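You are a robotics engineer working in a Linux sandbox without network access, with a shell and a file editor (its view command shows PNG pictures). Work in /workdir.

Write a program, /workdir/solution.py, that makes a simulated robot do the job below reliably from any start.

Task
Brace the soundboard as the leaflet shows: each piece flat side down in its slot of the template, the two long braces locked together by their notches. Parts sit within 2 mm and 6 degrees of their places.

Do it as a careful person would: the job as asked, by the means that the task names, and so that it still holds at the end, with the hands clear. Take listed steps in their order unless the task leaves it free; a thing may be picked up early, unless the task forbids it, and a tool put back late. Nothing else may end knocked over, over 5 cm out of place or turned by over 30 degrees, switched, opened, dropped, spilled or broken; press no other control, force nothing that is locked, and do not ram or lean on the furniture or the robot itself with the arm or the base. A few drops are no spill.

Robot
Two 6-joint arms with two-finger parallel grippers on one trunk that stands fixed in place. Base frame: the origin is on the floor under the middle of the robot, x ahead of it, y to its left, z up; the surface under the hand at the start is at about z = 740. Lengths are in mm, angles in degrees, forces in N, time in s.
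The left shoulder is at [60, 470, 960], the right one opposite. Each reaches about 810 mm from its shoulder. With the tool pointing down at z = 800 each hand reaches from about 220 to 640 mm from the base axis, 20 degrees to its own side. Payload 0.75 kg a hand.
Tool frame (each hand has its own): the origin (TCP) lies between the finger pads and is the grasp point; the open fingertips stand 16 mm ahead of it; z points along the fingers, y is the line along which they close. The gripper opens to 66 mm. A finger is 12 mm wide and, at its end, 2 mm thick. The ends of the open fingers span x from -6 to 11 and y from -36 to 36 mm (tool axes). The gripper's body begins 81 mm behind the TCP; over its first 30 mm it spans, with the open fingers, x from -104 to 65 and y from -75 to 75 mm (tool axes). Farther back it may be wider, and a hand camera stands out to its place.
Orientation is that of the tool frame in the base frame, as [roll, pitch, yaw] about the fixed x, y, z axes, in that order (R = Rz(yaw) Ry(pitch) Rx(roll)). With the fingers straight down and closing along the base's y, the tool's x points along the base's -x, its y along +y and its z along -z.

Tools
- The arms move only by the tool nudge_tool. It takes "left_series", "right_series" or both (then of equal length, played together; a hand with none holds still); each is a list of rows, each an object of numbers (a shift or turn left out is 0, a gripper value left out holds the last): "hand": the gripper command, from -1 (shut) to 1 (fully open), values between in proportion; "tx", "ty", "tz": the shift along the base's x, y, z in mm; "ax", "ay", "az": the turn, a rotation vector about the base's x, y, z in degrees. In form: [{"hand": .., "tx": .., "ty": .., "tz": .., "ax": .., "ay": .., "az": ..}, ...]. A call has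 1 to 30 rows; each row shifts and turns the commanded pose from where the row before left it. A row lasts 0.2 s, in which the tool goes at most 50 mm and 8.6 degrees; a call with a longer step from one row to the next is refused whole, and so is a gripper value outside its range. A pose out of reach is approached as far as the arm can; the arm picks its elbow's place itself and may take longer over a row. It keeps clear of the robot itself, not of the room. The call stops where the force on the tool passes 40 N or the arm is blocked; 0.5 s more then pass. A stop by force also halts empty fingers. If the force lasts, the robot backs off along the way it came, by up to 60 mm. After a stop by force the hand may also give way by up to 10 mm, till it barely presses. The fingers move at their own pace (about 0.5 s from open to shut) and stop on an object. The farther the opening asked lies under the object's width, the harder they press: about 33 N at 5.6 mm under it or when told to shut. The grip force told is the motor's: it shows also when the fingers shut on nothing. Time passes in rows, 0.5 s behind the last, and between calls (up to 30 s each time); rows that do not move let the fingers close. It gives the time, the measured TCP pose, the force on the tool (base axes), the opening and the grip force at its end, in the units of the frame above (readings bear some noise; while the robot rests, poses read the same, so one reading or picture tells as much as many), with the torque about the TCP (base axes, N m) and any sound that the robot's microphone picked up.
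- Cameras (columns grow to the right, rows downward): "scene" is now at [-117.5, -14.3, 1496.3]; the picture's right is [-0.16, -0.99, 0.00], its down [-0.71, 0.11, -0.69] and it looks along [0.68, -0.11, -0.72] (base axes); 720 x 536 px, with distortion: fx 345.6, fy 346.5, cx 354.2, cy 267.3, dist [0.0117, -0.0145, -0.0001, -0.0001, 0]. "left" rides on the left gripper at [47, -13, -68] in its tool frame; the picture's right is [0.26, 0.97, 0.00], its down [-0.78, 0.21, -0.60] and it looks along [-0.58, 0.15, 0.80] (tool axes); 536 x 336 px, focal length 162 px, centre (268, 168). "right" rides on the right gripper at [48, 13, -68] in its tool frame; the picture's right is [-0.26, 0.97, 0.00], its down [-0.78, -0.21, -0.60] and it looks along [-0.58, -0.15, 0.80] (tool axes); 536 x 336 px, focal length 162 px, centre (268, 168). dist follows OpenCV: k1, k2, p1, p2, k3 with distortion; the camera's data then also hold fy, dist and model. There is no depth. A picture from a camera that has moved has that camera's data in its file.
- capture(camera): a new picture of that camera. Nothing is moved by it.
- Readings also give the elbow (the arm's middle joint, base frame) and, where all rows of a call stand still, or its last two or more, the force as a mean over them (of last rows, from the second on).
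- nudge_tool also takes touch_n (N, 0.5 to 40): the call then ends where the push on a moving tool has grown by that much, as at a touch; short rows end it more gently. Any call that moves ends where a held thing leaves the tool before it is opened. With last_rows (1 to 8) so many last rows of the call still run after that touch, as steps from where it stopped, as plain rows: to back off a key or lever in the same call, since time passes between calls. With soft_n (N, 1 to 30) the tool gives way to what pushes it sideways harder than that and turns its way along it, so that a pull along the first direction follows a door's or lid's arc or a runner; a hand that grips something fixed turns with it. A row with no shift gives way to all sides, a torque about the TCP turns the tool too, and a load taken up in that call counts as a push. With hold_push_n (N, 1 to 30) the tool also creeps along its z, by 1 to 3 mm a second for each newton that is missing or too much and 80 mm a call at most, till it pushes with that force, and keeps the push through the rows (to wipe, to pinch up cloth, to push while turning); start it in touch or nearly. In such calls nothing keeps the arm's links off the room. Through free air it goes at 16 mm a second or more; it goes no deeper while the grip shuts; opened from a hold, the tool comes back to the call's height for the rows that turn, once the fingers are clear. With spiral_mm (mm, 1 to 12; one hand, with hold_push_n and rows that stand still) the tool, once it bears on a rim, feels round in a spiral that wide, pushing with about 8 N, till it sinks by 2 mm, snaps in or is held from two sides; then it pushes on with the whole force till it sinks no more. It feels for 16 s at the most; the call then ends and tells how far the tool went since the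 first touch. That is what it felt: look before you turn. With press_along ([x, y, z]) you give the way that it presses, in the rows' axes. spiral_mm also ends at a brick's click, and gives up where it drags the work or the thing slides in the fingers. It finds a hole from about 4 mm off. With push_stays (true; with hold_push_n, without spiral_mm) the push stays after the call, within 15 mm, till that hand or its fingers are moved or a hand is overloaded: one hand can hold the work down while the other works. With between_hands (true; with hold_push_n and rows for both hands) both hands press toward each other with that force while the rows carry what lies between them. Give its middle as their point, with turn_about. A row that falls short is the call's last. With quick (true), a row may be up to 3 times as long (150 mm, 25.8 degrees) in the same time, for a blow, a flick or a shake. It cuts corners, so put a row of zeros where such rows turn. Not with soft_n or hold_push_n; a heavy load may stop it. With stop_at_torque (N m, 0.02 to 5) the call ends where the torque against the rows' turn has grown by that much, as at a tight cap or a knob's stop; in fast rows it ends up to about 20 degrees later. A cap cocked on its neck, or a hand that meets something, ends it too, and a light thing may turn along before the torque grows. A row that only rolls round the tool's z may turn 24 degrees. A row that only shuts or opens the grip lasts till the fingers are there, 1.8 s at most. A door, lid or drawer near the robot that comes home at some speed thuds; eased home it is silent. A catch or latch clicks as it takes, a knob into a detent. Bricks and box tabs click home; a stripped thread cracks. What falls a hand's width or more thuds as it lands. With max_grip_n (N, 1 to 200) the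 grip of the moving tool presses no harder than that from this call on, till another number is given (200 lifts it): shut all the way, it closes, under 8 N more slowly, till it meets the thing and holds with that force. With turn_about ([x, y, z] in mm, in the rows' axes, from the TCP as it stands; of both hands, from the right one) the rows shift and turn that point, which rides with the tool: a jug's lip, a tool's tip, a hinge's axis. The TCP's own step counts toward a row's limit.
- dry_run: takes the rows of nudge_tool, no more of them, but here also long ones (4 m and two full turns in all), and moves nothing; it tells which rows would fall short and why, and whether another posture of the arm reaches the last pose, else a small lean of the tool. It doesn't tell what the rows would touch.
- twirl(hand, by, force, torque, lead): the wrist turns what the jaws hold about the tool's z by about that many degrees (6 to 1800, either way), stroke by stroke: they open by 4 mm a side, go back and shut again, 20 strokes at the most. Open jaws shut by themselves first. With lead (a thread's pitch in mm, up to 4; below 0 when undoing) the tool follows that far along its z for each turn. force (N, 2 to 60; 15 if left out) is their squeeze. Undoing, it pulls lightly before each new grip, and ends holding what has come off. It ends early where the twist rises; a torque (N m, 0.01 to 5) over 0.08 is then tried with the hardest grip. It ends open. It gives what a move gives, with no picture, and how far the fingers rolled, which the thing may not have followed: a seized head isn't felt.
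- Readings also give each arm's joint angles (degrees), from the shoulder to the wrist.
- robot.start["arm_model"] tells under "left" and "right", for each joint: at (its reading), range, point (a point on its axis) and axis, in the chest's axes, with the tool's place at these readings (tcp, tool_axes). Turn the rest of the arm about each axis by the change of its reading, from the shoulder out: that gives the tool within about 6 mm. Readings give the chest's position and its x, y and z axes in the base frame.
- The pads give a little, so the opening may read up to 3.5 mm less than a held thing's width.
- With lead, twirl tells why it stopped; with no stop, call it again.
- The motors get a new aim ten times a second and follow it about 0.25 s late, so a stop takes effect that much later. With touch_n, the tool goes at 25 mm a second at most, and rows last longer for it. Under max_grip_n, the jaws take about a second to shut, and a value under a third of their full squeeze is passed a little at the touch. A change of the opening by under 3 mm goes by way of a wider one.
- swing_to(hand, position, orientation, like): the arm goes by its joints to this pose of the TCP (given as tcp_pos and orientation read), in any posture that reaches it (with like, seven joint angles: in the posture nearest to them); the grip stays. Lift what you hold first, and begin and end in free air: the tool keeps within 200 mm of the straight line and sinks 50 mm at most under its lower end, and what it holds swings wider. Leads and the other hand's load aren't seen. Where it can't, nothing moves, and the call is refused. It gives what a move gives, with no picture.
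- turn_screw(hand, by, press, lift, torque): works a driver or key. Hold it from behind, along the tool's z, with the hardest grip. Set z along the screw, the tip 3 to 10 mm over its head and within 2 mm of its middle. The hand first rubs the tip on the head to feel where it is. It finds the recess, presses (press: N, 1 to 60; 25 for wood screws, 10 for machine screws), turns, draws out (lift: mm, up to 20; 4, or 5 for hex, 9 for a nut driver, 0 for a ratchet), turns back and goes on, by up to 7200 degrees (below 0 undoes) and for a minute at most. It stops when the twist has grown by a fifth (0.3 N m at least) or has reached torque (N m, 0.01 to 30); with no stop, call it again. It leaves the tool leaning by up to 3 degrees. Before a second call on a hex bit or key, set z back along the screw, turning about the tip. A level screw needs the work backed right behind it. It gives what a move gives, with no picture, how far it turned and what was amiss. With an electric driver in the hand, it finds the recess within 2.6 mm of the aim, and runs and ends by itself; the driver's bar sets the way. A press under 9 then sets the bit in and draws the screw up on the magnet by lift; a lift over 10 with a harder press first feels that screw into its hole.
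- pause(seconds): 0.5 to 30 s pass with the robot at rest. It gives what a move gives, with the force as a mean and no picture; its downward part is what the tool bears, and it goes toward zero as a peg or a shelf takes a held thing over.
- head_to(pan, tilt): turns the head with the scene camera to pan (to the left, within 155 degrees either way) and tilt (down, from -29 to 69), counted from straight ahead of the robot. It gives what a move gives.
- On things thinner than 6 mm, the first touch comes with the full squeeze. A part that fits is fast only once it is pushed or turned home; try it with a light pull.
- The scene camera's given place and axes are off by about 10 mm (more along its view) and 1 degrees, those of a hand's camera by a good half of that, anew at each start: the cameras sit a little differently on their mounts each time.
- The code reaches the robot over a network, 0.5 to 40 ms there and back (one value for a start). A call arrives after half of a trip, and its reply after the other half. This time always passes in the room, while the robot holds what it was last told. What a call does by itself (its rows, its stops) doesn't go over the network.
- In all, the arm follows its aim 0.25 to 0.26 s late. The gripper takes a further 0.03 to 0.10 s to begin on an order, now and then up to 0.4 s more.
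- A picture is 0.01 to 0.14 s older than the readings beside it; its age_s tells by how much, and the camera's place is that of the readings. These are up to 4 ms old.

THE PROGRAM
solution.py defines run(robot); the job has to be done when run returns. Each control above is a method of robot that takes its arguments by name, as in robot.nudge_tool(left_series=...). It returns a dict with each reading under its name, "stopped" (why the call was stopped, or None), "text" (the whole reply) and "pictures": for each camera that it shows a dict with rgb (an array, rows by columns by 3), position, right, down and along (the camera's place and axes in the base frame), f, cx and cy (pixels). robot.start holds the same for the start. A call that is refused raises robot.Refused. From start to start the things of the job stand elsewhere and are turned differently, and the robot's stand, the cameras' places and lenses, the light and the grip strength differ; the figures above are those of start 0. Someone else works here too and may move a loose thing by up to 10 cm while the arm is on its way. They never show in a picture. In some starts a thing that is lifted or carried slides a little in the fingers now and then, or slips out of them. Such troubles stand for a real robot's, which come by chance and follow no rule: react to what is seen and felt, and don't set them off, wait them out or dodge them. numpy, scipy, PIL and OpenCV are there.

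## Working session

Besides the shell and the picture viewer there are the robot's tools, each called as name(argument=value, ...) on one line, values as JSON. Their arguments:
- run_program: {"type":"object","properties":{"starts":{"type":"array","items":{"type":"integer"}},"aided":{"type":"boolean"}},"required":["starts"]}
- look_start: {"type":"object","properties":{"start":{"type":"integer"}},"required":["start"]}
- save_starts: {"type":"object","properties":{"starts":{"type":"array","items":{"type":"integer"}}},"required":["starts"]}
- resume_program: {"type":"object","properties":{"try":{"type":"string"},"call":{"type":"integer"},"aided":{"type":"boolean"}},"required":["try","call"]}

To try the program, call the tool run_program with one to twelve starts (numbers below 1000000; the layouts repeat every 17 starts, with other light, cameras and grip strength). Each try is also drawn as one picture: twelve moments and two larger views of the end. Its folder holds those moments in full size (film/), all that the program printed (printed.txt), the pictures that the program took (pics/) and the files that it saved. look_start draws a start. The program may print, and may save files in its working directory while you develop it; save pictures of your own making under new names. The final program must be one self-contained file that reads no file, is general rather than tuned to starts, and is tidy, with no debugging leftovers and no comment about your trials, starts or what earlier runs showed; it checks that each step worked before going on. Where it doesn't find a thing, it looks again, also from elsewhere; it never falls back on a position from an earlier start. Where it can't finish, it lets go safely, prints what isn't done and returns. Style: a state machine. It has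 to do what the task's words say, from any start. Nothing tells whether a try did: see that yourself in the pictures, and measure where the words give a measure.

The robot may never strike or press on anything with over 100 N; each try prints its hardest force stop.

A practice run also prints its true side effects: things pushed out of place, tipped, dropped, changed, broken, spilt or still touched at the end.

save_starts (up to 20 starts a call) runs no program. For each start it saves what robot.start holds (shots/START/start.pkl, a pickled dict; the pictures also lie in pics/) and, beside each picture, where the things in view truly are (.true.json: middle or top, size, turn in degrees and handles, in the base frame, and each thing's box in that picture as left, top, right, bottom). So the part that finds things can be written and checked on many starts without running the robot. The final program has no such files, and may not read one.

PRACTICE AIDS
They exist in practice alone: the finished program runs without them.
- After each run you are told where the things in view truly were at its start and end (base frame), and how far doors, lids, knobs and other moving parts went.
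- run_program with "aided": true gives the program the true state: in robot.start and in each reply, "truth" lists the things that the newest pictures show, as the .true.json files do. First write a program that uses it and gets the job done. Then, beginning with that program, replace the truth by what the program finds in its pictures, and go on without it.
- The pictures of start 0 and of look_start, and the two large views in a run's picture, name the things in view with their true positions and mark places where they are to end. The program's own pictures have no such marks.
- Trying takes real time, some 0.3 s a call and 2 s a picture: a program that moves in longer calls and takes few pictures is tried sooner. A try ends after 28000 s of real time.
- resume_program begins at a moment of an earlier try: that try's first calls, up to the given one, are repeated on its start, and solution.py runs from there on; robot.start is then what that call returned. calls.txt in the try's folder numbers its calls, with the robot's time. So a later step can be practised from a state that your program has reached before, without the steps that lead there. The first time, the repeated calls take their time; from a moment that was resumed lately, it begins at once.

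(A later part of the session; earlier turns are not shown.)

```bash
cd /workdir && cat src/j_plan.py src/l_job.py
```

```text
# ----------------------------------------------------------------------------
# Choosing a hand and a grip. What one grip can't carry to its slot is set down
# on the way, where either hand can take it again.
# ----------------------------------------------------------------------------

TAKING_GAP, NARROW_GAP, LEAVING_GAP = 13.0, 8.0, 5.0
THIN_DIP = 12.0
RELAY_COST = 3.0
# Where the arm can't reach with a small piece upright, it lets it go leaning, and the piece falls back by itself
LAST_LEANS = (0, 13.5, 17, 20, 23, 26, 29, 32)

# The tool's pose in the piece's frame before the fingers close, their opening, and their lean against the piece
Approach = namedtuple("Approach", "tool opening lean")
# The slot is None for a stop on the way; the goal is the piece's pose there, and lean is left when it is let go
Move = namedtuple("Move", "grip approach slot goal lean")
# A spot on a piece's top, and the tool's pose with its shut fingertips there, both in the piece's frame
Touch = namedtuple("Touch", "spot tool")


class Grip:
    """How a hand holds a piece: the tool's pose in the piece's frame."""

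    def __init__(self, arm, shape, along, heading, pitch, shunned):
        self.arm, self.shape, self.along, self.heading, self.pitch = arm, shape, along, heading, pitch
        self.tip = np.array([along, 0, (1.2 if shape.thin else 5.5) + 5 * abs(np.sin(pitch * DEG))])
        self.pose = tool_pose(self.tip, heading, pitch)
        self.cost = ((pitch - 8) / 28) ** 2 + (along / ((0.5 if shape.thin else 0.2) * shape.length)) ** 2
        self.cost += sum(1 + (other.pitch == pitch) for other in shunned if other.arm is arm and abs(other.along - along) < 11)

    def approach(self, skew, lean, gap):
        """A piece may be taken askew: the closing fingers bring it into line."""
        width = self.shape.width
        deeper = shift(z=-self.shape.thin * width / 2 * abs(np.tan(lean * DEG)))
        tool = deeper @ shift(*self.tip) @ turn("z", skew) @ turn("x", lean) @ shift(*-self.tip) @ self.pose
        return Approach(tool, round((width + 17 * abs(np.sin(skew * DEG))) / np.cos(skew * DEG) + gap), lean)


def tipped(shape, lean=0.0, pitch=0.0):
    """A piece tipped onto the edge or the corner that the two turns bring down."""
    corner = np.array([np.sign(pitch) * shape.length / 2, -np.sign(lean) * shape.width / 2, 0])
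    return shift(*corner) @ turn("x", lean) @ turn("y", pitch) @ shift(*-corner)


def misfit(shape, pose, goal):
    """How far a piece's lower corners are off their places along and across, their heights, lowest first, and its roll."""
    corners, local = shape.corners[::2], inverse(goal) @ pose
    miss = apply(local, corners) - corners
    return *abs(miss[:, :2]).max(0), np.sort(miss[:, 2]), abs(np.arcsin(local[2, 1])) / DEG


def dips(shape, tool, last_lean):
    """The leans and pitches that bring one corner of a held piece down first."""
    lean = 8.0 if shape.notch == "down" else np.arctan((2.0 if shape.thin else 1.3) / (shape.width - 1.6)) / DEG
    leans = [np.sign(last_lean) * max(lean, abs(last_lean))] if last_lean else [lean, -lean]
    if shape.thin:
        levers = [(end, shape.length / 2 - end * apply(tool, FINGERTIP)[0]) for end in (1, -1)]
        pitches = [end * np.arcsin(THIN_DIP / lever) / DEG for end, lever in levers if lever > 0.33 * shape.length]
    else:
        pitches = np.array([1, -1]) * (0.01 if shape.notch == "down" else 2) / shape.length / DEG
    return [(lean, pitch) for lean in leans for pitch in pitches]


class Planner:
    """Finds the cheapest next move of a piece toward a slot; shunned are grips that have failed."""

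    def __init__(self, rig, piece, slot, shunned=()):
        self.rig, self.piece, self.slot = rig, piece, slot
        self.shape = shape = piece.shape
        self.relief = rig.relief(piece)
        alongs = ((-40, -20, 0) if shape.notch else (-8, 0, 8) if shape.length < 60
                  else (-30, -20, -10, 0, 10, 20, 30) if shape.thin else (-24, -12, 0, 12, 24))
        self.grips = [Grip(arm, shape, along, heading, pitch, shunned) for arm in rig.arms for along in alongs
                      for heading in (0, 180) for pitch in (-24, -12, 0, 10, 20, 28, 35, 41, 46, 50)]
        self.leaving = shape.width + LEAVING_GAP
        self.goals = [rig.template.slot(slot) @ turn("z", yaw) for yaw in ((0,) if shape.notch else (0, 180))]
        self.ends = {grip: self.inserting(grip) for grip in self.grips}

    def awkwardness(self, arm, tool, opening, slack=0.5):
        """The cost of a pose of the tool; the fingertips may be planned into what is known by the slack."""
        room, relief = arm.solve(tool)[1], self.relief
        if room < 1:
            return np.inf
        fingers, wider = (apply(tool, finger_points(opening + more)) for more in (0, 6))
        over_body = relief.over(relief.near, apply(tool, body_points(arm.side))).min()
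        if relief.over(relief.known, fingers).min() < -slack or over_body < 5:
            return np.inf
        crowded = (relief.over(relief.likely, fingers) < -0.5).sum() + 0.5 * (relief.over(relief.likely, wider) < -0.5).sum()
        return 6 / room + 8 / over_body + (0.08 if self.shape.thin else 0.02) * crowded

    def taking(self, grip, pose, square=False):
        """The least cost of taking the piece at a pose, and the approach for it."""
        shape, roll = self.shape, np.arcsin(pose[2, 1]) / DEG
        skews = (0, -15, 15, -30, 30, -45, 45) if shape.length < 60 and not square else (0,)
        leans = (0,) if shape.thin or square else (0, -10, 10, -18, 18, -25, 25)
        if shape.thin and abs(roll) > 25:
            leans = (-0.45 * roll, -0.6 * roll)
        best = np.inf, None
        for cost, skew, lean, gap in sorted(((skew / 25) ** 2 + (lean / 10) ** 2 + extra, skew, lean, gap) for skew in skews
                                            for lean in leans for gap, extra in ((TAKING_GAP, 0), (NARROW_GAP, 2))):
            if cost < best[0]:
                approach = grip.approach(skew, lean, gap)
                slack = (shape.height - 2.2 if shape.thin else 0.5) + 0.15 * abs(lean)
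                cost += self.awkwardness(grip.arm, pose @ approach.tool, approach.opening, slack)
                best = min(best, (cost, approach), key=first)
        return best

    def inserting(self, grip):
        """The least cost of putting the piece in its slot, the goal, and the lean that it takes."""
        shape, best = self.shape, (np.inf, None, 0)
        for lean in np.outer(LAST_LEANS, (1, -1)).flat if shape.length < 60 else (0,):
            for goal in self.goals:
                for way in dips(shape, grip.pose, 0) if shape.thin else [(lean, 0)]:
                    cost = (max(abs(lean) - 9, 0) / 6) ** 2 + (way[1] / 20) ** 2
                    if cost < best[0]:
                        cost += self.awkwardness(grip.arm, goal @ tipped(shape, *way) @ grip.pose, self.leaving)
                        best = min(best, (cost, goal, lean), key=first)
        return best

    def resting_places(self):
        """Poses on the bench before the board, or on the template, where the piece would lie flat."""
        shape, ground = self.shape, self.rig.ground
        for x in range(-200, 121, 40):
            for y in (-190, -120, -90, -60):
                for yaw in range(0, 360 if shape.notch else 180, 45):
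                    pose = self.rig.template.pose @ flat_pose(x, y, 0, yaw)
                    cells = ground.cells(apply(pose, shape.bulk * (1 + 5 / shape.high)))
                    heights = self.relief.likely[cells] - SLOT_DEPTH * ground.slots[cells]
                    top = heights.max()
                    if (top in (BENCH_Z, FLOOR_Z + SLOT_DEPTH) and ground.bench[cells].all()
                            and (heights == top).mean() > (0.75 if shape.thin else 0.99)):
                        yield raised(pose, top - FLOOR_Z)

    def stops(self, takes):
        """The moves to a resting place with one of these (cost, grip, approach), and their costs as far as the slot."""
        onward = [grip for grip in self.grips if self.ends[grip][0] < np.inf]
        for place in self.resting_places():
            rest = min((grip.cost + self.ends[grip][0] + self.taking(grip, place, True)[0] for grip in onward), default=np.inf)
            for cost, grip, approach in takes if rest < np.inf else []:
                cost += RELAY_COST + rest + self.awkwardness(grip.arm, place @ grip.pose, self.leaving)
                yield cost, Move(grip, approach, None, place, 0)

    def best(self):
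        """The cost and the move, or None for it."""
        takes, moves = [], [(np.inf, None)]
        for grip in self.grips:
            cost, approach = self.taking(grip, self.piece.pose)
            if cost < np.inf:
                cost += grip.cost
                takes.append((cost, grip, approach))
                if not (self.shape.thin and approach.lean):
                    moves.append((cost + self.ends[grip][0], Move(grip, approach, self.slot, *self.ends[grip][1:])))
        if min(map(first, moves)) > RELAY_COST + min(map(first, takes), default=np.inf):
            moves += self.stops(takes)
        return min(moves, key=first)

    def touching(self):
        """For a piece that is nearly in its slot: its goal, a hand and a touch to press it home with; else None."""
        shape, pose, ways = self.shape, self.piece.pose, [(np.inf, None)]
        goal = min(self.goals, key=lambda goal: misfit(shape, pose, goal)[0])
        along, across, heights, roll = misfit(shape, pose, goal)
        if along > 6 or across > 4.5 or heights[0] > 4 or roll > 33:
            return None
        x = 0.2 * shape.length * np.clip(pose[2, 0] * shape.length / 2, -1, 1)
        if shape.notch:
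            x = NOTCH_AT if shape.notch == "down" else x * (abs(x - NOTCH_AT) > 14)
        spot = np.array([x, 0, shape.top(x)])
        for arm in self.rig.arms:
            bearing = np.arctan2(*(apply(pose, spot) - shoulder(arm.side))[1::-1]) / DEG
            for pitch in (10, 18, 26, 34, 42):
                tool = tool_pose(apply(pose, spot), bearing, pitch) @ shift(-TIP_HALF_WIDTH)
                cost = (pitch / 20) ** 2 + self.awkwardness(arm, tool, 0)
                ways.append((cost, (goal, arm, Touch(spot, inverse(pose) @ tool))))
        return min(ways, key=first)[1]

    def aside(self, move):
        """The move that sets the piece down from the grip in which it is held, or None."""
        return min([(np.inf, None), *self.stops([(0, move.grip, move.approach)])], key=first)[1]


# ----------------------------------------------------------------------------
# The job, as a state machine: each state does one step and names the next
# ----------------------------------------------------------------------------

MOST_EFFORT = 16
MOST_ATTEMPTS = 4
MOST_PRESSES = 3
MOST_MENDS = 4


class Job:
    def __init__(self, robot):
        self.rig = Rig(robot)
        self.piece = self.move = self.touching = self.goal = None
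        self.effort = self.attempts = self.presses = self.mends = 0
        self.shunned, self.lost = [], []

    def run(self):
        state = self.prepare
        while state:
            try:
                state = state()
            except (Trouble, np.linalg.LinAlgError) as trouble:
                print(f"Setback: {trouble}")
                self.effort += 1
                if isinstance(trouble, Lost) and self.piece in self.rig.standing():
                    self.forget(self.piece)
                state = self.recover if self.effort < MOST_EFFORT + 6 else None
        print("Not done: " + ", ".join(self.open_slots()) if self.open_slots() else "All pieces are in their slots.")

    def open_slots(self):
        return [name for name in SLOTS if all(piece.slot != name for piece in self.rig.pieces)]

    def forget(self, piece):
        self.rig.pieces.remove(piece)
        self.lost.append(piece)

    def unexplained(self):
        places = self.rig.ground.places()
        for piece in self.rig.pieces:
            places = beside(piece, places)
        return places

    def take_stock(self):
        missing = Counter(kind for kind, *_ in SLOTS.values()) - Counter(piece.kind for piece in self.rig.pieces)
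        self.rig.pieces += [piece for piece in survey(self.rig.scene, list(missing.elements()), self.unexplained())
                            if all(norm((piece.pose - other.pose)[:2, 3]) > 12 for other in self.lost)]

    # The states

    def prepare(self):
        rig = self.rig
        if not rig.look_over_bench():
            raise Trouble("the template doesn't show")
        self.take_stock()
        for arm in rig.arms:
            rig.calibrate(arm)
        return self.survey

    def survey(self):
        self.piece = None
        self.rig.look_over_bench()
        self.take_stock()
        return self.choose if self.open_slots() else self.review

    def choose(self):
        """Of the pieces for the next slot, one that has been moved already, or else the handiest."""
        rig, slot = self.rig, self.open_slots()[0]
        pieces = [piece for piece in rig.pieces if piece.kind == SLOTS[slot][0] and not piece.slot]
        if not pieces:
            return self.search
        pieces = [piece for piece in pieces if piece.handled] or pieces
        self.piece = min(pieces, key=lambda piece: Planner(rig, piece, slot).best()[0]) if pieces[1:] else pieces[0]
        return self.examine

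    def search(self):
        kind, found = SLOTS[self.open_slots()[0]][0], list(heaps(self.unexplained()))
        if self.lost:
            found.sort(key=lambda places: np.linalg.norm(places - self.lost[-1].pose[:3, 3], axis=1).min())
        for places in found:
            piece = Piece(kind, shift(*places.mean(0)))
            if hunt(self.rig, piece, places):
                self.rig.pieces.append(piece)
                self.piece = piece
                return self.plan if piece.shape.thin else self.examine
        self.effort += 3
        raise Trouble(f"the {kind} isn't to be found")

    def examine(self):
        rig, piece = self.rig, self.piece
        if not piece.shape.thin:
            examine(rig, piece)
        elif not hunt(rig, piece, rig.ground.about(piece.pose[:3, 3], 28)):
            raise Lost(piece)
        return self.plan if piece.kind == SLOTS[self.open_slots()[0]][0] else self.choose

    def plan(self):
        self.effort += 1
        if self.effort > MOST_EFFORT:
            return self.finish
        planner = Planner(self.rig, self.piece, self.open_slots()[0], self.shunned)
        self.touching = planner.touching() if self.presses < MOST_PRESSES else None
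        if self.touching:
            return self.press
        self.move = planner.best()[1]
        if not self.move:
            self.forget(self.piece)
            raise Trouble(f"no hand can bring the {self.piece.kind} to its slot")
        return self.take

    def press(self):
        self.presses += 1
        self.goal = self.touching[0]
        press_home(self.rig, self.piece, *self.touching)
        return self.check

    def take(self):
        self.shunned.append(self.move.grip)
        take(self.rig, self.piece, self.move)
        self.shunned.pop()
        self.piece.handled, self.goal = True, self.move.goal
        self.attempts = self.presses = 0
        return self.insert if self.move.slot else self.set_down

    def set_down(self):
        set_down(self.rig, self.move.grip.arm, self.move.goal)
        return self.survey

    def insert(self):
        self.attempts += 1
        if not Insertion(self.rig, self.move, self.attempts - 1).run():
            raise Trouble(f"the {self.piece.kind} didn't go in")
        let_go(self.move.grip.arm, self.move.goal)
        return self.check

    def check(self):
        rig, piece = self.rig, self.piece
        if not seated(rig, piece, self.goal, [rig.look(arm) for arm in rig.arms], 5.5 if self.presses else 3.5):
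            print(f"Setback: the {piece.kind} isn't seated")
            return self.plan
        piece.slot, troubled = self.open_slots()[0], self.effort > 4
        self.effort, self.presses, self.shunned, self.lost = 0, 0, [], []
        return self.review if troubled else self.survey

    def review(self):
        """Make sure that nothing has been knocked out of its slot."""
        rig = self.rig
        views = [view for arm in rig.arms for view in rig.tour(arm, OVERVIEWS)]
        for self.piece in [piece for slot in SLOTS for piece in rig.pieces if piece.slot == slot]:
            piece, slot = self.piece, self.piece.slot
            piece.slot = None
            if not seated(rig, piece, piece.pose, views, 5.5):
                print(f"Setback: the {piece.kind} has left its slot")
                self.mends += 1
                return self.plan if self.mends <= MOST_MENDS else self.finish
            piece.slot = slot
        return self.survey if self.open_slots() else self.finish

    def recover(self):
        """Lift the hands off the work, and go on from what they hold."""
        rig = self.rig
        for arm in rig.arms:
            if arm.load and not arm.grips(arm.load.shape):
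                arm.load.pose = arm.pose @ arm.hold
                self.forget(arm.load)
                arm.load = None
            if not arm.load and arm.opening < 5:
                arm.set_fingers(8)
            if arm.pose[2, 3] < FLOOR_Z + 45:
                arm.rise(22)
            if not arm.load:
                arm.set_fingers(FULLY_OPEN)
        if any(arm.load for arm in rig.arms):
            again = self.move.slot and self.attempts < MOST_ATTEMPTS and self.effort < MOST_EFFORT
            return self.insert if again else self.put_aside
        if self.effort > MOST_EFFORT:
            return self.finish
        return self.survey if all(arm.fingertips for arm in rig.arms) else self.prepare

    def put_aside(self):
        """Set down a piece that doesn't go in from this grip; at worst, right where it is."""
        rig, arm = self.rig, self.move.grip.arm
        self.shunned.append(self.move.grip)
        move = Planner(rig, self.piece, self.open_slots()[0], self.shunned).aside(self.move) if self.move.slot else None
        if not move:
            pose, relief = arm.pose @ arm.hold, rig.relief()
            pose = flat_pose(*pose[:3, 3], yaw_of(pose))
            move = self.move._replace(slot=None, goal=raised(pose, -relief.over(relief.known, apply(pose, self.piece.shape.bulk)).min()))
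        self.move = move
        return self.set_down

    def finish(self):
        self.effort = max(self.effort, MOST_EFFORT + 1)
        for arm in self.rig.arms:
            self.rig.park(arm)
        return None


def run(robot):
    Job(robot).run()
```

```bash
cd /workdir && cat src/g_arm.py src/h_bench.py
```

```text
# ----------------------------------------------------------------------------
# An arm. Its readings are off by a shift of its base, a turn of each joint and
# a slip of the camera's mount; these are learnt from views of the template.
# ----------------------------------------------------------------------------

ERROR_SIZE = np.r_[10, 10, 4, [3] * 6, [4] * 3, [0.6] * 3]
MODEL_SPREAD = spread_of(0.6, 0.6, 0.6, 0.17, 0.17, 0.17)
# A joint gives to a torque (N m a degree), and its friction (degrees) grows with the weight on it
STIFFNESS = np.array([1.4, 3.5, 3.5, 0.8, 1.2, 0.2])
FRICTION = np.array([0.28, 0.15, 0.28, 0.12, 0.13, 0.3])
ROW_SHIFT, ROW_TURN, MOST_ROWS = 45.0, 8.0, 30
FULLY_OPEN = 66.0
DOWN, NO_FORCE = np.array([0, 0, -1.0]), np.zeros(3)


class Trouble(Exception):
    """A step didn't work."""


class Arm:
    def __init__(self, rig, side):
        self.rig, self.side = rig, side
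        self.error, self.doubt = np.zeros(15), np.diag(ERROR_SIZE ** 2)
        self.sightings, self.fingertips = [], None
        self.correction = np.eye(4)
        self.load = self.hold = None
        self.trims, self.ways, self.pushing = np.zeros((2, 6)), np.zeros(6), None
        self.command = self.read_pose

    def reading(self, name):
        return self.rig.reading[f"{self.side}_{name}"]

    @property
    def opening(self):
        return self.reading("opening")

    @property
    def read_pose(self):
        rotation = Rotation.from_euler("xyz", self.reading("orientation"), degrees=True).as_matrix()
        return frame(rotation, self.reading("tcp_pos"))

    @property
    def q(self):
        rounded, exact = np.delete(self.reading("joint angles"), 2), joints_for(self.side, self.read_pose)
        return exact if exact is not None and abs(exact - rounded).max() < 1 else rounded

    def tool_at(self, q, error=None):
        error = self.error if error is None else error
        return shift(*error[:3]) @ forward(self.side, q + error[3:9])

    def mount(self, error=None):
        return MOUNT[self.side] @ twist((self.error if error is None else error)[9:])

    def camera_at(self, q, error=None):
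        return self.tool_at(q, error) @ self.mount(error)

    @property
    def pose(self):
        """Where the tool truly is."""
        return self.correction @ self.tool_at(self.q)

    def solve(self, pose):
        """The readings with which the tool truly stands at this pose, and the room that this leaves the joints."""
        q = joints_for(self.side, shift(*-self.error[:3]) @ inverse(self.correction) @ pose)
        if q is None:
            return None, -np.inf
        q = q - self.error[3:9]
        return q, min(2 * (JOINT_MAX[1] - q[1]), 0.5 * (JOINT_MAX[5] - 8 - abs(q[5])), 100 - abs(q[0]),
                      q[2] - 20, 160 - q[2], 75 - abs(q[3]), q[4] - 12, 122 - q[4])

    def joints(self, pose, margin=0.0):
        q, room = self.solve(pose)
        return q if room > margin else None

    def lifted(self, q, height):
        """The readings with the tool that much higher; a stretched arm draws in for it."""
        pose = forward(self.side, q)
        wrist = pose[:3, 3] - HAND * pose[:3, 2] - shoulder(self.side)
        reach = max(norm(wrist), 585.0)
        inward = min(1.0, np.sqrt(max(reach ** 2 - (wrist[2] + height) ** 2, 0)) / norm(wrist[:2])) - 1
        return joints_for(self.side, shift(*inward * wrist[:2], height) @ pose)

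    def camera_spread(self):
        q = self.q
        camera = self.camera_at(q)
        slope = jacobian(lambda error: offset(camera, self.camera_at(q, error)), self.error)[1]
        return 2 * (slope @ self.doubt @ slope.T + MODEL_SPREAD)

    def learn(self, view):
        """Take a view that the template has located into the model of the arm's errors."""
        if (np.sqrt(np.diag(view.spread)) < [0.7, 0.7, 0.7, 0.2, 0.2, 0.2]).all():
            weights = np.linalg.cholesky(np.linalg.inv(view.spread + MODEL_SPREAD)).T
            apart = [sighting for sighting in self.sightings if abs(sighting[0] - view.q).max() > 4]
            self.sightings = apart + [(view.q, view.pose, weights)]
            self.refit()

    def refit(self):
        def misses(error):
            parts = [weights @ offset(seen, self.camera_at(q, error)) for q, seen, weights in self.sightings]
            if self.fingertips:
                view, points, pixels, normals = self.fingertips
                parts.append(((view.project(points, self.mount(error)) - pixels) * normals).sum(1) / 0.6)
            return np.concatenate(parts)

        prior = np.diag(ERROR_SIZE ** -2.0)
        for rounds in range(3 if len(self.sightings) < 8 else 1):
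            value, slope = jacobian(misses, self.error)
            weight = 1 / (1 + (value / 3) ** 2) if rounds or len(self.sightings) >= 8 else np.ones(len(value))
            self.doubt = np.linalg.inv((slope.T * weight) @ slope + prior)
            self.error = self.error - self.doubt @ (slope.T @ (weight * value) + prior @ self.error)

    def find_fingertips(self, views):
        """Learn the camera's mount from the fingertips, which stand still while the background changes."""
        view = copy.copy(views[0])
        view.rgb = np.percentile([each.rgb for each in views], 80, axis=0).astype(np.float32)
        for reach in (8, 5, 3, 2):
            view.pose = self.mount()
            edges = fingertip_edges(view, self.opening, reach)
            if edges:
                self.fingertips = (view, *edges)
                self.refit()

    def adopt(self, view):
        """Trust this view of the arm's own camera over the model, while the arm stays near."""
        self.correction = view.pose @ inverse(self.camera_at(view.q))

    def parts(self):
        pose = self.pose
        return ([apply(pose, part) for part in finger_parts(self.opening) + body_parts(self.side)]
                + [part + self.error[:3] for part in arm_parts(self.side, self.q + self.error[3:9])])

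    def grips(self, shape):
        return abs(self.opening - shape.width + 1.2) < 2.8

    def points(self):
        """Points all over the hand and its load, in the tool's frame."""
        points = np.vstack([finger_points(self.opening), body_points(self.side)])
        return np.vstack([points, apply(self.hold, self.load.shape.bulk)]) if self.load else points

    def solid(self):
        """Points all over the hand and the arm, to keep away from."""
        limbs = [filled(part, (12, 4, 4)) for part in self.parts()[-2:]]
        return cKDTree(np.vstack([apply(self.pose, self.points()), *limbs]))

    # Moving

    def lead(self, q, ways):
        """How far the joints' aims must lie from these readings, to reach them going these ways."""
        top, elbow, wrist, tool = (link[:3, 3] for link in links(self.side, q))
        out, weight = turn("z", SIDE[self.side] * q[0])[:3, 0], 0.8 * wrist + 0.2 * tool
        sag = np.array([0, (weight - top) @ out / 392, (weight - elbow) @ out / 520, 0, (tool - wrist) @ out / 700, 0])
        return ways * (FRICTION + 0.55 * abs(sag)) - sag + (self.trims * [ways < 0, ways > 0]).sum(0)

    def loaded(self, q, force):
        """How far the joints' aims must lead for the fingertips to push with this force."""
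        slope = jacobian(lambda angles: apply(forward(self.side, angles), FINGERTIP), q)[1]
        return slope.T @ force / 1000 / DEG / STIFFNESS

    def aimed(self, aim):
        return forward(self.side, np.clip(aim, JOINT_MIN + [0, 0, 10, 0, 0, 0.5], JOINT_MAX - 0.2))

    def swing(self, q):
        """Go by the joints to these readings; this also fixes the commanded pose anew."""
        self.ways, self.pushing = np.sign(q - self.q) * (abs(q - self.q) > 0.03), None
        aim = q + self.lead(q, self.ways)
        command = self.aimed(aim)
        stopped = self.rig.call("swing_to", hand=self.side, position=command[:3, 3].tolist(),
                                orientation=Rotation.from_matrix(command[:3, :3]).as_euler("xyz", True).tolist(),
                                like=np.insert(aim, 2, 0).tolist())
        self.command = self.read_pose if stopped else command
        if stopped:
            raise Trouble(f"the {self.side} arm {stopped}")

    def play(self, commands):
        """Command these poses row by row."""
        rows, last = [], self.command
        for command in commands:
            step = difference(last, command)
            count = int(np.ceil(max(norm(step[:3]) / ROW_SHIFT, norm(step[3:]) / ROW_TURN, 1)))
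            rows += [dict(zip(("tx", "ty", "tz", "ax", "ay", "az"), map(float, step / count)))] * count
            last = command
        for done in range(0, len(rows), MOST_ROWS):
            stopped = self.rig.call("nudge_tool", **{f"{self.side}_series": rows[done:done + MOST_ROWS]})
            if stopped:
                self.swing(self.q)
                raise Trouble(f"the {self.side} arm {stopped}")
        self.command = last

    def follow(self, path, forces=None):
        """Go on from the first of these readings; with forces, the shoulder bears down unless the path clearly rises."""
        commands = []
        for i in range(1, len(path)):
            ahead = path[min(i + 2, len(path) - 1)] - path[max(i - 2, 0)]
            self.ways = np.where(abs(ahead) > 0.03, np.sign(ahead), self.ways)
            if forces and ahead[1] > -0.6:
                self.ways[1] = 1
            push = self.loaded(path[i], forces[i]) if forces else 0
            commands.append(self.aimed(path[i] + self.lead(path[i], self.ways) + push))
        self.play(commands + commands[-1:])

    def move(self, path):
        self.ways, self.pushing = np.zeros(6), None
        self.follow([self.q, *path])
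        if abs(path[-1] - self.q).max() > 2:
            self.swing(path[-1])

    def line(self, pose, pace):
        """Joint readings along the straight way to a pose, pace mm to a row."""
        start = self.pose
        step = difference(start, pose)
        count = int(np.ceil(max(norm(step[:3]), 3 * norm(step[3:])) / pace)) + 1
        path = [self.joints(moved(start, step * part), -6) for part in eased(count)]
        if any(q is None for q in path):
            raise Trouble(f"the {self.side} arm can't reach there")
        return path

    def glide(self, pose, pace=8.0, within=None, tries=5):
        """Go straight to a pose; with within, correct till the fingertips are that near."""
        path = self.line(pose, pace)
        self.move(path)
        for _ in range(tries if within else 0):
            miss = difference(self.pose @ shift(*FINGERTIP), pose @ shift(*FINGERTIP))
            if norm(miss[:3]) < within and norm(miss[3:]) < 0.5 * within:
                break
            self.swing(path[-1])
            self.trims = np.clip(self.trims + 0.3 * (path[-1] - self.q) * [self.ways < 0, self.ways > 0], -0.25, 0.25)

    def rise(self, height):
        self.move([self.lifted(self.q, height * part) for part in eased(int(height / 3.5) + 1)])

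    def press(self, stations):
        """Go through stations of (pose, force, rows) in touch with the work, pushing with those forces."""
        pose, force = self.pushing or (self.pose, NO_FORCE)
        path, forces = [self.joints(pose, -20)], [force]
        self.ways = self.ways * bool(self.pushing)
        for next_pose, next_force, rows in stations:
            for part in np.arange(1, rows + 1) / rows:
                path.append(self.joints(moved(pose, part * difference(pose, next_pose)), -6))
                forces.append(force + part * (next_force - force))
            pose, force = next_pose, np.asarray(next_force, float)
        if any(q is None for q in path):
            raise Trouble(f"the {self.side} arm can't reach there")
        self.follow(path, forces)
        self.pushing = pose, force

    def ease(self):
        """Stop pushing, but for a light bearing down; friction keeps the joints where they are."""
        self.ways, self.pushing = np.zeros(6), None
        self.follow([self.q] * 2, [DOWN] * 2)

    def hangs(self, pose):
        """How far the fingertips are above their place at this pose."""
        return (apply(self.pose, FINGERTIP) - apply(pose, FINGERTIP))[2]

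    def set_fingers(self, opening):
        row = {"hand": float(np.clip(2 * opening / FULLY_OPEN - 1, -1, 1))}
        self.rig.call("nudge_tool", **{f"{self.side}_series": [row, {"tx": 0}, {"tx": 0}]})


def eased(count):
    """The shares of a way after each of so many rows, slow at both ends."""
    time = np.arange(1, count + 1) / count
    return time - 0.8 * np.sin(2 * np.pi * time) / (2 * np.pi)


def swivelled(tool, slide):
    """The tool turned about the wrist so that the fingertips go that far sideways; the wrist has the least friction."""
    wrist = apply(tool, (0, 0, -HAND))
    lever = apply(tool, FINGERTIP) - wrist
    slide = np.r_[slide[:2], -(slide[:2] @ lever[:2]) / lever[2]]
    turned = twist(np.r_[wrist, np.cross(lever, slide) / (lever @ lever) / DEG]) @ shift(*-wrist) @ tool
    return raised(turned, -max(slide[2], 0))


def tool_pose(tip, heading, pitch=0.0, lean=0.0):
    """The tool with its fingertips at tip. Its camera looks toward heading, where pitch turns the fingers too;
    lean turns them to the left of that."""
    return flat_pose(*tip, heading) @ turn("x", lean) @ turn("y", -pitch) @ POINTING_DOWN @ shift(*-FINGERTIP)


# ----------------------------------------------------------------------------
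# The bench: what stands on it, and how high
# ----------------------------------------------------------------------------

REST_HEIGHT = 14.0
TALL = 1200.0
LEAFLET_SLOPE = 1.8


class Ground:
    """A map of heights about the template. What no view shows as bare bench counts as a low thing."""

    CELL = 2.0

    def __init__(self, template, scene, first_scene):
        x, y = template.pose[:2, 3]
        self.area = (x - 400, x + 440, y - 800, y + 800)
        self.xs, self.ys = lattice(self.area, self.CELL)
        local = apply(inverse(template.pose), self.points(0))
        self.bare = self.within(local, (-550, 550, -150, 150), 0) & (abs(local[..., 0]) > 290)
        self.bare, seen = self.shows_bench(scene)
        self.board = self.within(local, BOARD_BOX, 1)
        wide = ndimage.binary_opening(self.bare, iterations=4)
        near, left, right = self.xs[wide].min(), self.ys[wide].max(), self.ys[wide].min()
        self.bench = (self.xs > near) & (self.ys < left) & (self.ys > right)
        self.fixed = np.where(self.board, BOARD_Z, BENCH_Z)
        self.fixed[self.painted(apply(template.pose, outline(90)[0]))] = FLOOR_Z + SLOT_DEPTH
        self.slots = np.any([self.painted(apply(template.slot(name), np.array(
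            [[-1, -1, 0], [1, -1, 0], [1, 1, 0], [-1, 1, 0]]) * [length / 2, width / 2, 0]))
            for name, (*_, length, width) in SLOTS.items()], 0)
        self.slots |= np.hypot(local[..., 0] - SOUND_HOLE[0], local[..., 1]) < SOUND_HOLE[1] + 2
        self.floor = self.fixed - SLOT_DEPTH * self.slots
        pixels = scene.project(self.points(self.fixed))
        change = np.log(blurred(scene.raw, 0.8) + 20) - np.log(blurred(first_scene.raw, 0.8) + 20)
        change = abs(sample(change - np.median(change, (0, 1)), pixels)).max(-1)
        self.changed = self.board & (change > 0.1) & scene.sees(pixels)
        things = ndimage.binary_opening(self.bench & seen & ~self.bare & ~self.within(local, BOARD_BOX, 12), iterations=6)
        labels = ndimage.label(things)[0]
        self.upright = things & np.isin(labels, labels[-30:])
        for label in np.unique(labels[self.upright]):
            self.fixed = np.maximum(self.fixed, self.leaning(labels == label))
        self.fixed[self.ys < right - 25] = TALL
        self.fixed[self.ys > left + 60] = BENCH_Z + 120

    def leaning(self, hidden):
        """The heights of a thing that hides these cells and leans back from its foot, as the leaflet does."""
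        columns = np.flatnonzero(hidden.any(0))
        middle = columns[len(columns) // 5:len(columns) - len(columns) // 5]
        slant, foot = np.polyfit(self.ys[0, middle], self.xs[hidden.argmax(0)[middle], 0], 1)
        behind, aside = self.xs - slant * self.ys - foot, self.ys + slant * self.xs
        ends = aside[hidden & (behind < 25)]
        over = (behind > -4) & (aside > ends.min() - 4) & (aside < ends.max() + 4)
        return np.where(over, np.minimum(BENCH_Z + 20 + LEAFLET_SLOPE * behind, TALL), BENCH_Z)

    def points(self, z):
        return np.dstack([self.xs, self.ys, 0 * self.xs + z])

    @staticmethod
    def within(points, area, margin):
        x, y = points[..., 0], points[..., 1]
        return (x > area[0] - margin) & (x < area[1] + margin) & (y > area[2] - margin) & (y < area[3] + margin)

    def shows_bench(self, view):
        """Which cells have the colour of those that are taken for bare, and which cells show at all."""
        pixels = view.project(self.points(BENCH_Z + 1))
        seen, rgb = view.sees(pixels), sample(blurred(view.raw, 0.8), pixels)
        warmth = (rgb[..., 0] + 1) / (rgb[..., 1] + 1)
        known = warmth[seen & self.bare]
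        return seen & (warmth < (1.16 * np.percentile(known, 30) if len(known) > 200 else 0)), seen

    def carve(self, view):
        self.bare |= self.shows_bench(view)[0] & (np.hypot(self.xs - view.eye[0], self.ys - view.eye[1]) < 250)

    def cells(self, points):
        cells = np.round((points[..., :2] - [self.area[0], self.area[2]]) / self.CELL).astype(int)
        return tuple(np.clip(cells[..., axis], 0, self.xs.shape[axis] - 1) for axis in (0, 1))

    def painted(self, corners):
        mask = np.zeros(self.xs.shape, np.uint8)
        cv2.fillPoly(mask, [np.int32(np.stack(self.cells(corners)[::-1], -1))], 1)
        return mask > 0

    def cluttered(self):
        return self.bench & ~self.bare & ~self.board & ~ndimage.binary_dilation(self.upright, iterations=3)

    def about(self, point, radius):
        """Places round a point, at the height of what is under it."""
        places = self.points(self.fixed[self.cells(point)])[::2, ::2].reshape(-1, 3)
        return places[np.linalg.norm(places[:, :2] - point[:2], axis=1) < radius]

    def places(self):
        """Where the middle of a loose piece may be."""
        cells = ndimage.binary_dilation(self.cluttered() | self.changed, iterations=2)
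        return self.points(self.fixed)[cells & self.bench & (self.fixed < BENCH_Z + 20)]


class Relief:
    """The heights of what is known, and of what may be there, with these pieces standing about."""

    def __init__(self, ground, pieces):
        self.ground, self.known = ground, ground.fixed.copy()
        for piece in pieces:
            points = apply(piece.pose, piece.shape.skin)
            np.maximum.at(self.known, ground.cells(points), points[:, 2])
        self.likely = np.maximum(self.known, BENCH_Z + REST_HEIGHT * ground.cluttered())
        self.near = ndimage.maximum_filter(self.likely, 11)

    def over(self, heights, points):
        """How far each point is above these heights."""
        return points[:, 2] - heights[self.ground.cells(points)]


def stances(kind):
    """How a piece may lie on the bench or, if it is thin, on the rest."""
    if kind == "flat neck brace":
        return [np.eye(4), shift(z=REST_HEIGHT)]
    if kind != "bridge plate":
        return [np.eye(4)]
    return ([shift(z=z) for z in (0, 6, REST_HEIGHT)] + [shift(z=10) @ turn("y", tilt) for tilt in (-14, 14)]
            + [shift(z=abs(tilt) / 4) @ turn("x", tilt) for tilt in (-45, -22, 22, 45)])


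def survey(scene, kinds, places):
    """The pieces of these kinds that show in the scene. Long ones go first, and leave their places to no other."""
    found = []
    for kind in sorted(set(kinds), key=lambda kind: (kind == "bridge plate", -SHAPES[kind].length, kind)):
        shape, wanted = SHAPES[kind], kinds.count(kind)
        for pose, merit in candidates(shape, [scene], places, stances(kind)[:2], wanted + 2) if len(places) else []:
            if wanted and merit > 0.45 and (abs(apply(inverse(pose), places)[:, :2]) < 4).all(1).any():
                found.append(Piece(kind, pose))
                places = beside(found[-1], places)
                wanted -= 1
    return found


def beside(piece, places):
    return places[(abs(apply(inverse(piece.pose), places)[:, :2]) > piece.shape.high[:2] + 7).any(1)]


def heaps(places):
    """The places in clusters of a hand's size at most, the largest first."""
    places = places[(np.round(places[:, :2] / Ground.CELL) % 2 == 0).all(1)]
    while len(places):
        tree = cKDTree(places)
        crowds = tree.query_ball_point(places, 20, return_length=True)
        if crowds.max() < 15:
            return
        middle = places[np.argmax(crowds * tree.query_ball_point(places, 80, return_length=True))]
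        near = np.linalg.norm(places - middle, axis=1) < 110
        yield places[near]
        places = places[~near]
```

```bash
cd /workdir && cat src/i_rig.py src/a_geo.py src/b_kin.py
```

```text
# ----------------------------------------------------------------------------
# The robot as a whole: looking, and finding a way through the air
# ----------------------------------------------------------------------------

TRAVEL_GAP = 20.0
HANDS_APART = 28.0
PARKED = {side: tool_pose((270, -455 * sign, 1030), 0) for side, sign in SIDE.items()}
DRAWING_IN = np.array([0, -0.9, 1, 0, -0.1, 0])
# Stations over the template, as seen from a shoulder: bearing, radius, height, heading, pitch, lean
OVERVIEWS = ((-9, 500, 830, 0, 10, 0), (9, 500, 830, 0, 10, 0), (0, 600, 830, 0, 20, 0))
LESSONS = ((0, 560, 900, 0, 10, 0), (-12, 620, 860, 0, 25, 0), (10, 540, 840, -60, 0, -10),
           (-10, 540, 840, 60, 0, 10), (0, 660, 830, 0, 35, 0), (0, 470, 900, 0, 15, 15), (0, 570, 830, 140, 0, 0))


class Rig:
    def __init__(self, robot):
        self.robot, self.reading = robot, robot.start
        self.arms = [Arm(self, side) for side in SIDE]
        self.template = self.ground = self.scene = self.first_scene = None
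        self.pieces = []

    def call(self, name, **arguments):
        """Use one of the robot's controls; what it says where it stopped early."""
        try:
            self.reading = getattr(self.robot, name)(**arguments)
        except self.robot.Refused as refusal:
            raise Trouble(f"{name} was refused: {refusal}")
        return self.reading["stopped"]

    def other(self, arm):
        return self.arms[arm is self.arms[0]]

    def nearest(self, point):
        return min(self.arms, key=lambda arm: norm(point - shoulder(arm.side)))

    def standing(self, without=None):
        held = [arm.load for arm in self.arms]
        return [piece for piece in self.pieces if piece is not without and piece not in held]

    def neighbours(self, piece):
        return [other for other in self.standing(piece) if norm((other.pose - piece.pose)[:3, 3]) < 250]

    def relief(self, without=None):
        return Relief(self.ground, self.standing(without))

    # Looking

    def look_over_bench(self):
        """A picture of the whole bench with the arms out of the way; False where the template doesn't show."""
        for arm in self.arms:
            self.park(arm)
        picture = self.robot.capture(camera="scene")["pictures"]["scene"]
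        if self.template:
            scene = View("scene", picture, self.scene.pose, self.scene.spread, self.gains)
        else:
            scene = View("scene", picture, given_pose(picture), None)
            self.template = Template.search(scene)
            if not self.template:
                return False
            self.gains = self.template.gains(scene)
            scene.balance(self.gains)
            self.first_scene = scene
        scene.hidden = shadow(scene, self.arms[0].parts() + self.arms[1].parts())
        self.scene, self.ground = scene, Ground(self.template, scene, self.first_scene)
        return True

    def blind_spots(self, camera, arm, tool, opening):
        return shadow(camera, [apply(tool, part) for part in finger_parts(opening)] + self.other(arm).parts())

    def look(self, arm):
        """A view of a hand's camera, set right by the template where that shows."""
        picture = self.robot.capture(camera=arm.side)["pictures"][arm.side]
        view = View(arm.side, picture, arm.camera_at(arm.q), arm.camera_spread())
        view.q = arm.q
        view.hidden = self.blind_spots(view, arm, arm.tool_at(arm.q), arm.opening)
        view.covered = shadow(view, [apply(piece.pose, piece.shape.corners) for piece in self.standing()]
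                              + [apply(each.pose @ each.hold, each.load.shape.corners) for each in self.arms if each.load])
        self.template.filled = [piece.slot for piece in self.pieces if piece.slot]
        if self.template.locate(view, 3 if len(arm.sightings) < 4 else 1):
            arm.learn(view)
        self.ground.carve(view)
        return view

    def tour(self, arm, stations):
        """Views of the template from those stations that the arm can get to."""
        foot = shoulder(arm.side) * [1, 1, 0]
        toward = np.arctan2(*(self.template.pose[:3, 3] - foot)[1::-1]) / DEG
        views = []
        self.park(self.other(arm))
        for bearing, radius, height, heading, pitch, lean in stations:
            tip = foot + apply(turn("z", toward + bearing), [radius, 0, height])
            path = self.route(arm, tool_pose(tip, toward + heading * SIDE[arm.side], pitch, lean), self.relief(), 30)
            if path:
                arm.move(path)
                views.append(self.look(arm))
        return views

    def calibrate(self, arm):
        views = self.tour(arm, LESSONS)
        if len(arm.sightings) < 3:
            raise Trouble(f"the {arm.side} hand's camera doesn't find the template")
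        arm.find_fingertips(views)

    def view_of(self, arm, piece, spread, suits=lambda camera: True):
        """Look at a piece from the place that tells most about it, among those that suit; None if there is none."""
        shape, pose, others = piece.shape, piece.pose, self.neighbours(piece)
        relief, points, other_arm, choices = self.relief(), arm.points(), self.other(arm).solid(), []
        middle, foot = apply(pose, shape.high * [0, 0, 0.6]), shoulder(arm.side)
        for heading in np.arctan2(*(middle - foot)[1::-1]) / DEG + np.arange(-120, 121, 24):
            for pitch, aside in ((0, 20), (15, 25), (30, 20), (32, 28)):
                for distance in np.array([0, 40, 90, 150]) + max(100, 0.45 * shape.length):
                    tool = tool_pose((0, 0, 0), heading, pitch)
                    sight = (tool @ turn("y", -aside))[:3, 2]
                    tool = shift(*middle - distance * sight - (tool @ arm.mount())[:3, 3]) @ tool
                    camera = Camera(self.robot.start["pictures"][arm.side], tool @ arm.mount())
                    if (arm.joints(tool, 2) is not None and relief.over(relief.near, apply(tool, points)).min() > 14
                            and other_arm.query(apply(tool, points))[0].min() > HANDS_APART):
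                        camera.hidden = self.blind_spots(camera, arm, tool, arm.opening)
                        if suits(camera):
                            choices.append((shape.doubt(camera, pose, spread, others), tool))
                        break
        for _, tool in sorted(choices, key=lambda choice: choice[0]):
            path = self.route(arm, tool, relief)
            if path:
                arm.move(path)
                return self.look(arm)
        return None

    # Moving

    def route(self, arm, pose, relief, least=-np.inf):
        """Joint readings that lead up, across and down to a pose; None where there is no way."""
        arm.correction = np.eye(4)
        start, goal, points, other_arm = arm.q, arm.joints(pose, -4), arm.points(), self.other(arm).solid()
        if goal is None or relief.over(relief.near, apply(pose, points)).min() < least:
            return None

        def apart(q):
            near = np.r_[apply(arm.tool_at(q), points[::4]), filled(arm_parts(arm.side, q)[0], (8, 3, 3))]
            return min(other_arm.query(near, distance_upper_bound=HANDS_APART)[0].min(), HANDS_APART)

        ways = []
        for drawn_in in (0, 10, 22, 36):
            across = detour(start, goal, drawn_in)
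            lifts = [TRAVEL_GAP - relief.over(relief.near, apply(arm.tool_at(q), points)).min() for q in across]
            lifts = ndimage.uniform_filter1d(ndimage.maximum_filter1d(np.maximum(lifts, 0), 5), 5)
            ways.append((lifts.max() + 2 * drawn_in, across, lifts))
        closest = min(apart(start) - 3, apart(goal) - 3, HANDS_APART - 4)
        for _, across, lifts in sorted(ways, key=first):
            path = ([arm.lifted(start, lifts[0] * part) for part in eased(int(lifts[0] / 9 + 1.9))]
                    + [arm.lifted(q, lift) for q, lift in zip(across, lifts)]
                    + [arm.lifted(goal, lifts[-1] * (1 - part)) for part in eased(int(lifts[-1] / 7 + 1.9))])
            if lifts.max() < 150 and all(q is not None and apart(q) > max(closest, 8) for q in path):
                return path
        return None

    def travel(self, arm, pose):
        path = self.route(arm, pose, self.relief())
        if not path:
            raise Trouble(f"the {arm.side} arm finds no way")
        arm.move(path)

    def park(self, arm):
        """Take an arm out of the way; where it finds no way, the other goes first, or it draws in."""
        if not self.ground:
            arm.swing(arm.joints(PARKED[arm.side]))
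            return
        for mover in (arm, self.other(arm), arm):
            if norm((arm.pose - PARKED[arm.side])[:3, 3]) < 50:
                return
            path = None if mover.load and mover is not arm else self.route(mover, PARKED[mover.side], self.relief())
            if path:
                mover.move(path)
        if not path:
            arm.move([arm.q + part * 15 * DRAWING_IN for part in eased(8)])
            self.travel(arm, PARKED[arm.side])


def detour(start, goal, drawn_in):
    """Joint readings from start to goal; the arm draws in by so many degrees before it goes across."""
    corners = [start, *(q + drawn_in * min(1, max(0, 130 - q[2]) / 50) * DRAWING_IN for q in (start, goal)), goal]
    lengths = np.r_[0, np.cumsum(abs(np.diff(corners, axis=0)).max(1) + 1e-6)]
    along = np.r_[0, eased(int(lengths[-1] / 4) + 3)] * lengths[-1]
    path = np.array([np.interp(along, lengths, joint) for joint in np.transpose(corners)]).T
    return np.vstack([start, ndimage.uniform_filter1d(path, 3, axis=0)[1:-1], goal])


import copy
from collections import Counter, namedtuple
from functools import lru_cache

import numpy as np
import cv2
from scipy import ndimage
from scipy.interpolate import CubicSpline
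from scipy.linalg import block_diag
from scipy.spatial import ConvexHull, cKDTree
from scipy.spatial.transform import Rotation

DEG = np.pi / 180


# ----------------------------------------------------------------------------
# Rigid motions, as 4 x 4 matrices in mm
# ----------------------------------------------------------------------------

def frame(rotation=None, origin=(0, 0, 0)):
    pose = np.eye(4)
    if rotation is not None:
        pose[:3, :3] = rotation
    pose[:3, 3] = origin
    return pose


def shift(x=0.0, y=0.0, z=0.0):
    return frame(None, (x, y, z))


def turn(axis, degrees):
    c, s = np.cos(degrees * DEG), np.sin(degrees * DEG)
    i, j = {"x": (1, 2), "y": (2, 0), "z": (0, 1)}[axis]
    pose = np.eye(4)
    pose[i, i], pose[i, j], pose[j, i], pose[j, j] = c, -s, s, c
    return pose


def flat_pose(x, y, z, yaw):
    return shift(x, y, z) @ turn("z", yaw)


def inverse(pose):
    return frame(pose[:3, :3].T, -pose[:3, :3].T @ pose[:3, 3])


def apply(pose, points):
    return np.asarray(points) @ pose[:3, :3].T + pose[:3, 3]


def twist(step):
    """The motion of a step: three shifts in mm and a rotation vector in degrees."""
    return frame(cv2.Rodrigues(np.asarray(step[3:], float) * DEG)[0], step[:3])


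def twists(steps):
    poses = np.tile(np.eye(4), (len(steps), 1, 1))
    poses[:, :3, :3] = Rotation.from_rotvec(steps[:, 3:], degrees=True).as_matrix()
    poses[:, :3, 3] = steps[:, :3]
    return poses


def rotation_vector(matrix):
    return Rotation.from_matrix(matrix).as_rotvec(degrees=True)


def offset(start, end):
    """The step from start to end, in the axes of start."""
    motion = inverse(start) @ end
    return np.r_[motion[:3, 3], rotation_vector(motion[:3, :3])]


def difference(start, end):
    """The step from start to end, in the base's axes."""
    return np.r_[end[:3, 3] - start[:3, 3], rotation_vector(end[:3, :3] @ start[:3, :3].T)]


def moved(pose, step):
    """The pose after a step in the base's axes."""
    return frame(twist(step)[:3, :3] @ pose[:3, :3], pose[:3, 3] + step[:3])


def raised(pose, height):
    return shift(z=height) @ pose


def yaw_of(pose):
    return np.arctan2(pose[1, 0], pose[0, 0]) / DEG


def wrap(degrees, period=360):
    return (degrees + period / 2) % period - period / 2


def norm(vector):
    return float(np.linalg.norm(vector))


def first(entries):
    return entries[0]


def unit(vectors):
    return vectors / np.maximum(np.linalg.norm(vectors, axis=-1, keepdims=True), 1e-9)


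# ----------------------------------------------------------------------------
# The arms' kinematics
# ----------------------------------------------------------------------------

SIDE = {"left": -1, "right": 1}
UPPER_ARM, ELBOW_OFFSET, FOREARM, HAND = 300.0, 60.0, 300.0, 200.0
JOINT_MIN = np.array([-175, -104, 2, -175, -105, -175.0])
JOINT_MAX = np.array([175, 70, 178, 175, 126, 175.0])
POINTING_DOWN = turn("y", 180)


def shoulder(side):
    return np.array([60.0, -470.0 * SIDE[side], 960.0])


def links(side, q):
    """The frames at the shoulder, the elbow, the wrist and the TCP."""
    sign = SIDE[side]
    upper = frame(None, shoulder(side)) @ turn("z", sign * q[0]) @ turn("y", q[1])
    elbow = upper @ shift(ELBOW_OFFSET, 0, UPPER_ARM) @ turn("y", q[2] - 90)
    wrist = elbow @ shift(FOREARM) @ turn("x", sign * q[3]) @ turn("y", q[4])
    return upper, elbow, wrist, wrist @ turn("x", sign * q[5]) @ shift(HAND) @ turn("y", 90)


def forward(side, q):
    return links(side, q)[3]


def joints_for(side, pose):
    """The joint angles that give this pose of the TCP, or None beyond the arm's length."""
    sign = SIDE[side]
    wrist = pose[:3, 3] - HAND * pose[:3, 2] - shoulder(side)
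    upper, bend = np.hypot(UPPER_ARM, ELBOW_OFFSET), np.arctan2(ELBOW_OFFSET, UPPER_ARM)
    cosine = (wrist @ wrist - upper ** 2 - FOREARM ** 2) / (2 * upper * FOREARM)
    if abs(cosine) >= 1:
        return None
    fold = np.arccos(cosine)
    lean = (np.arctan2(np.hypot(wrist[0], wrist[1]), wrist[2])
            - np.arctan2(FOREARM * np.sin(fold), upper + FOREARM * cosine))
    q = np.array([np.arctan2(wrist[1], wrist[0]), lean - bend, fold + bend]) / DEG
    rest = (turn("z", q[0]) @ turn("y", q[1] + q[2] - 90)).T[:3, :3] @ (pose @ turn("y", -90))[:3, :3]
    hand = np.array([np.arctan2(rest[1, 0], -rest[2, 0]), np.arccos(np.clip(rest[0, 0], -1, 1)),
                     np.arctan2(rest[0, 1], rest[0, 2])]) / DEG
    return np.r_[q, hand] * [sign, 1, 1, sign, 1, sign]
```

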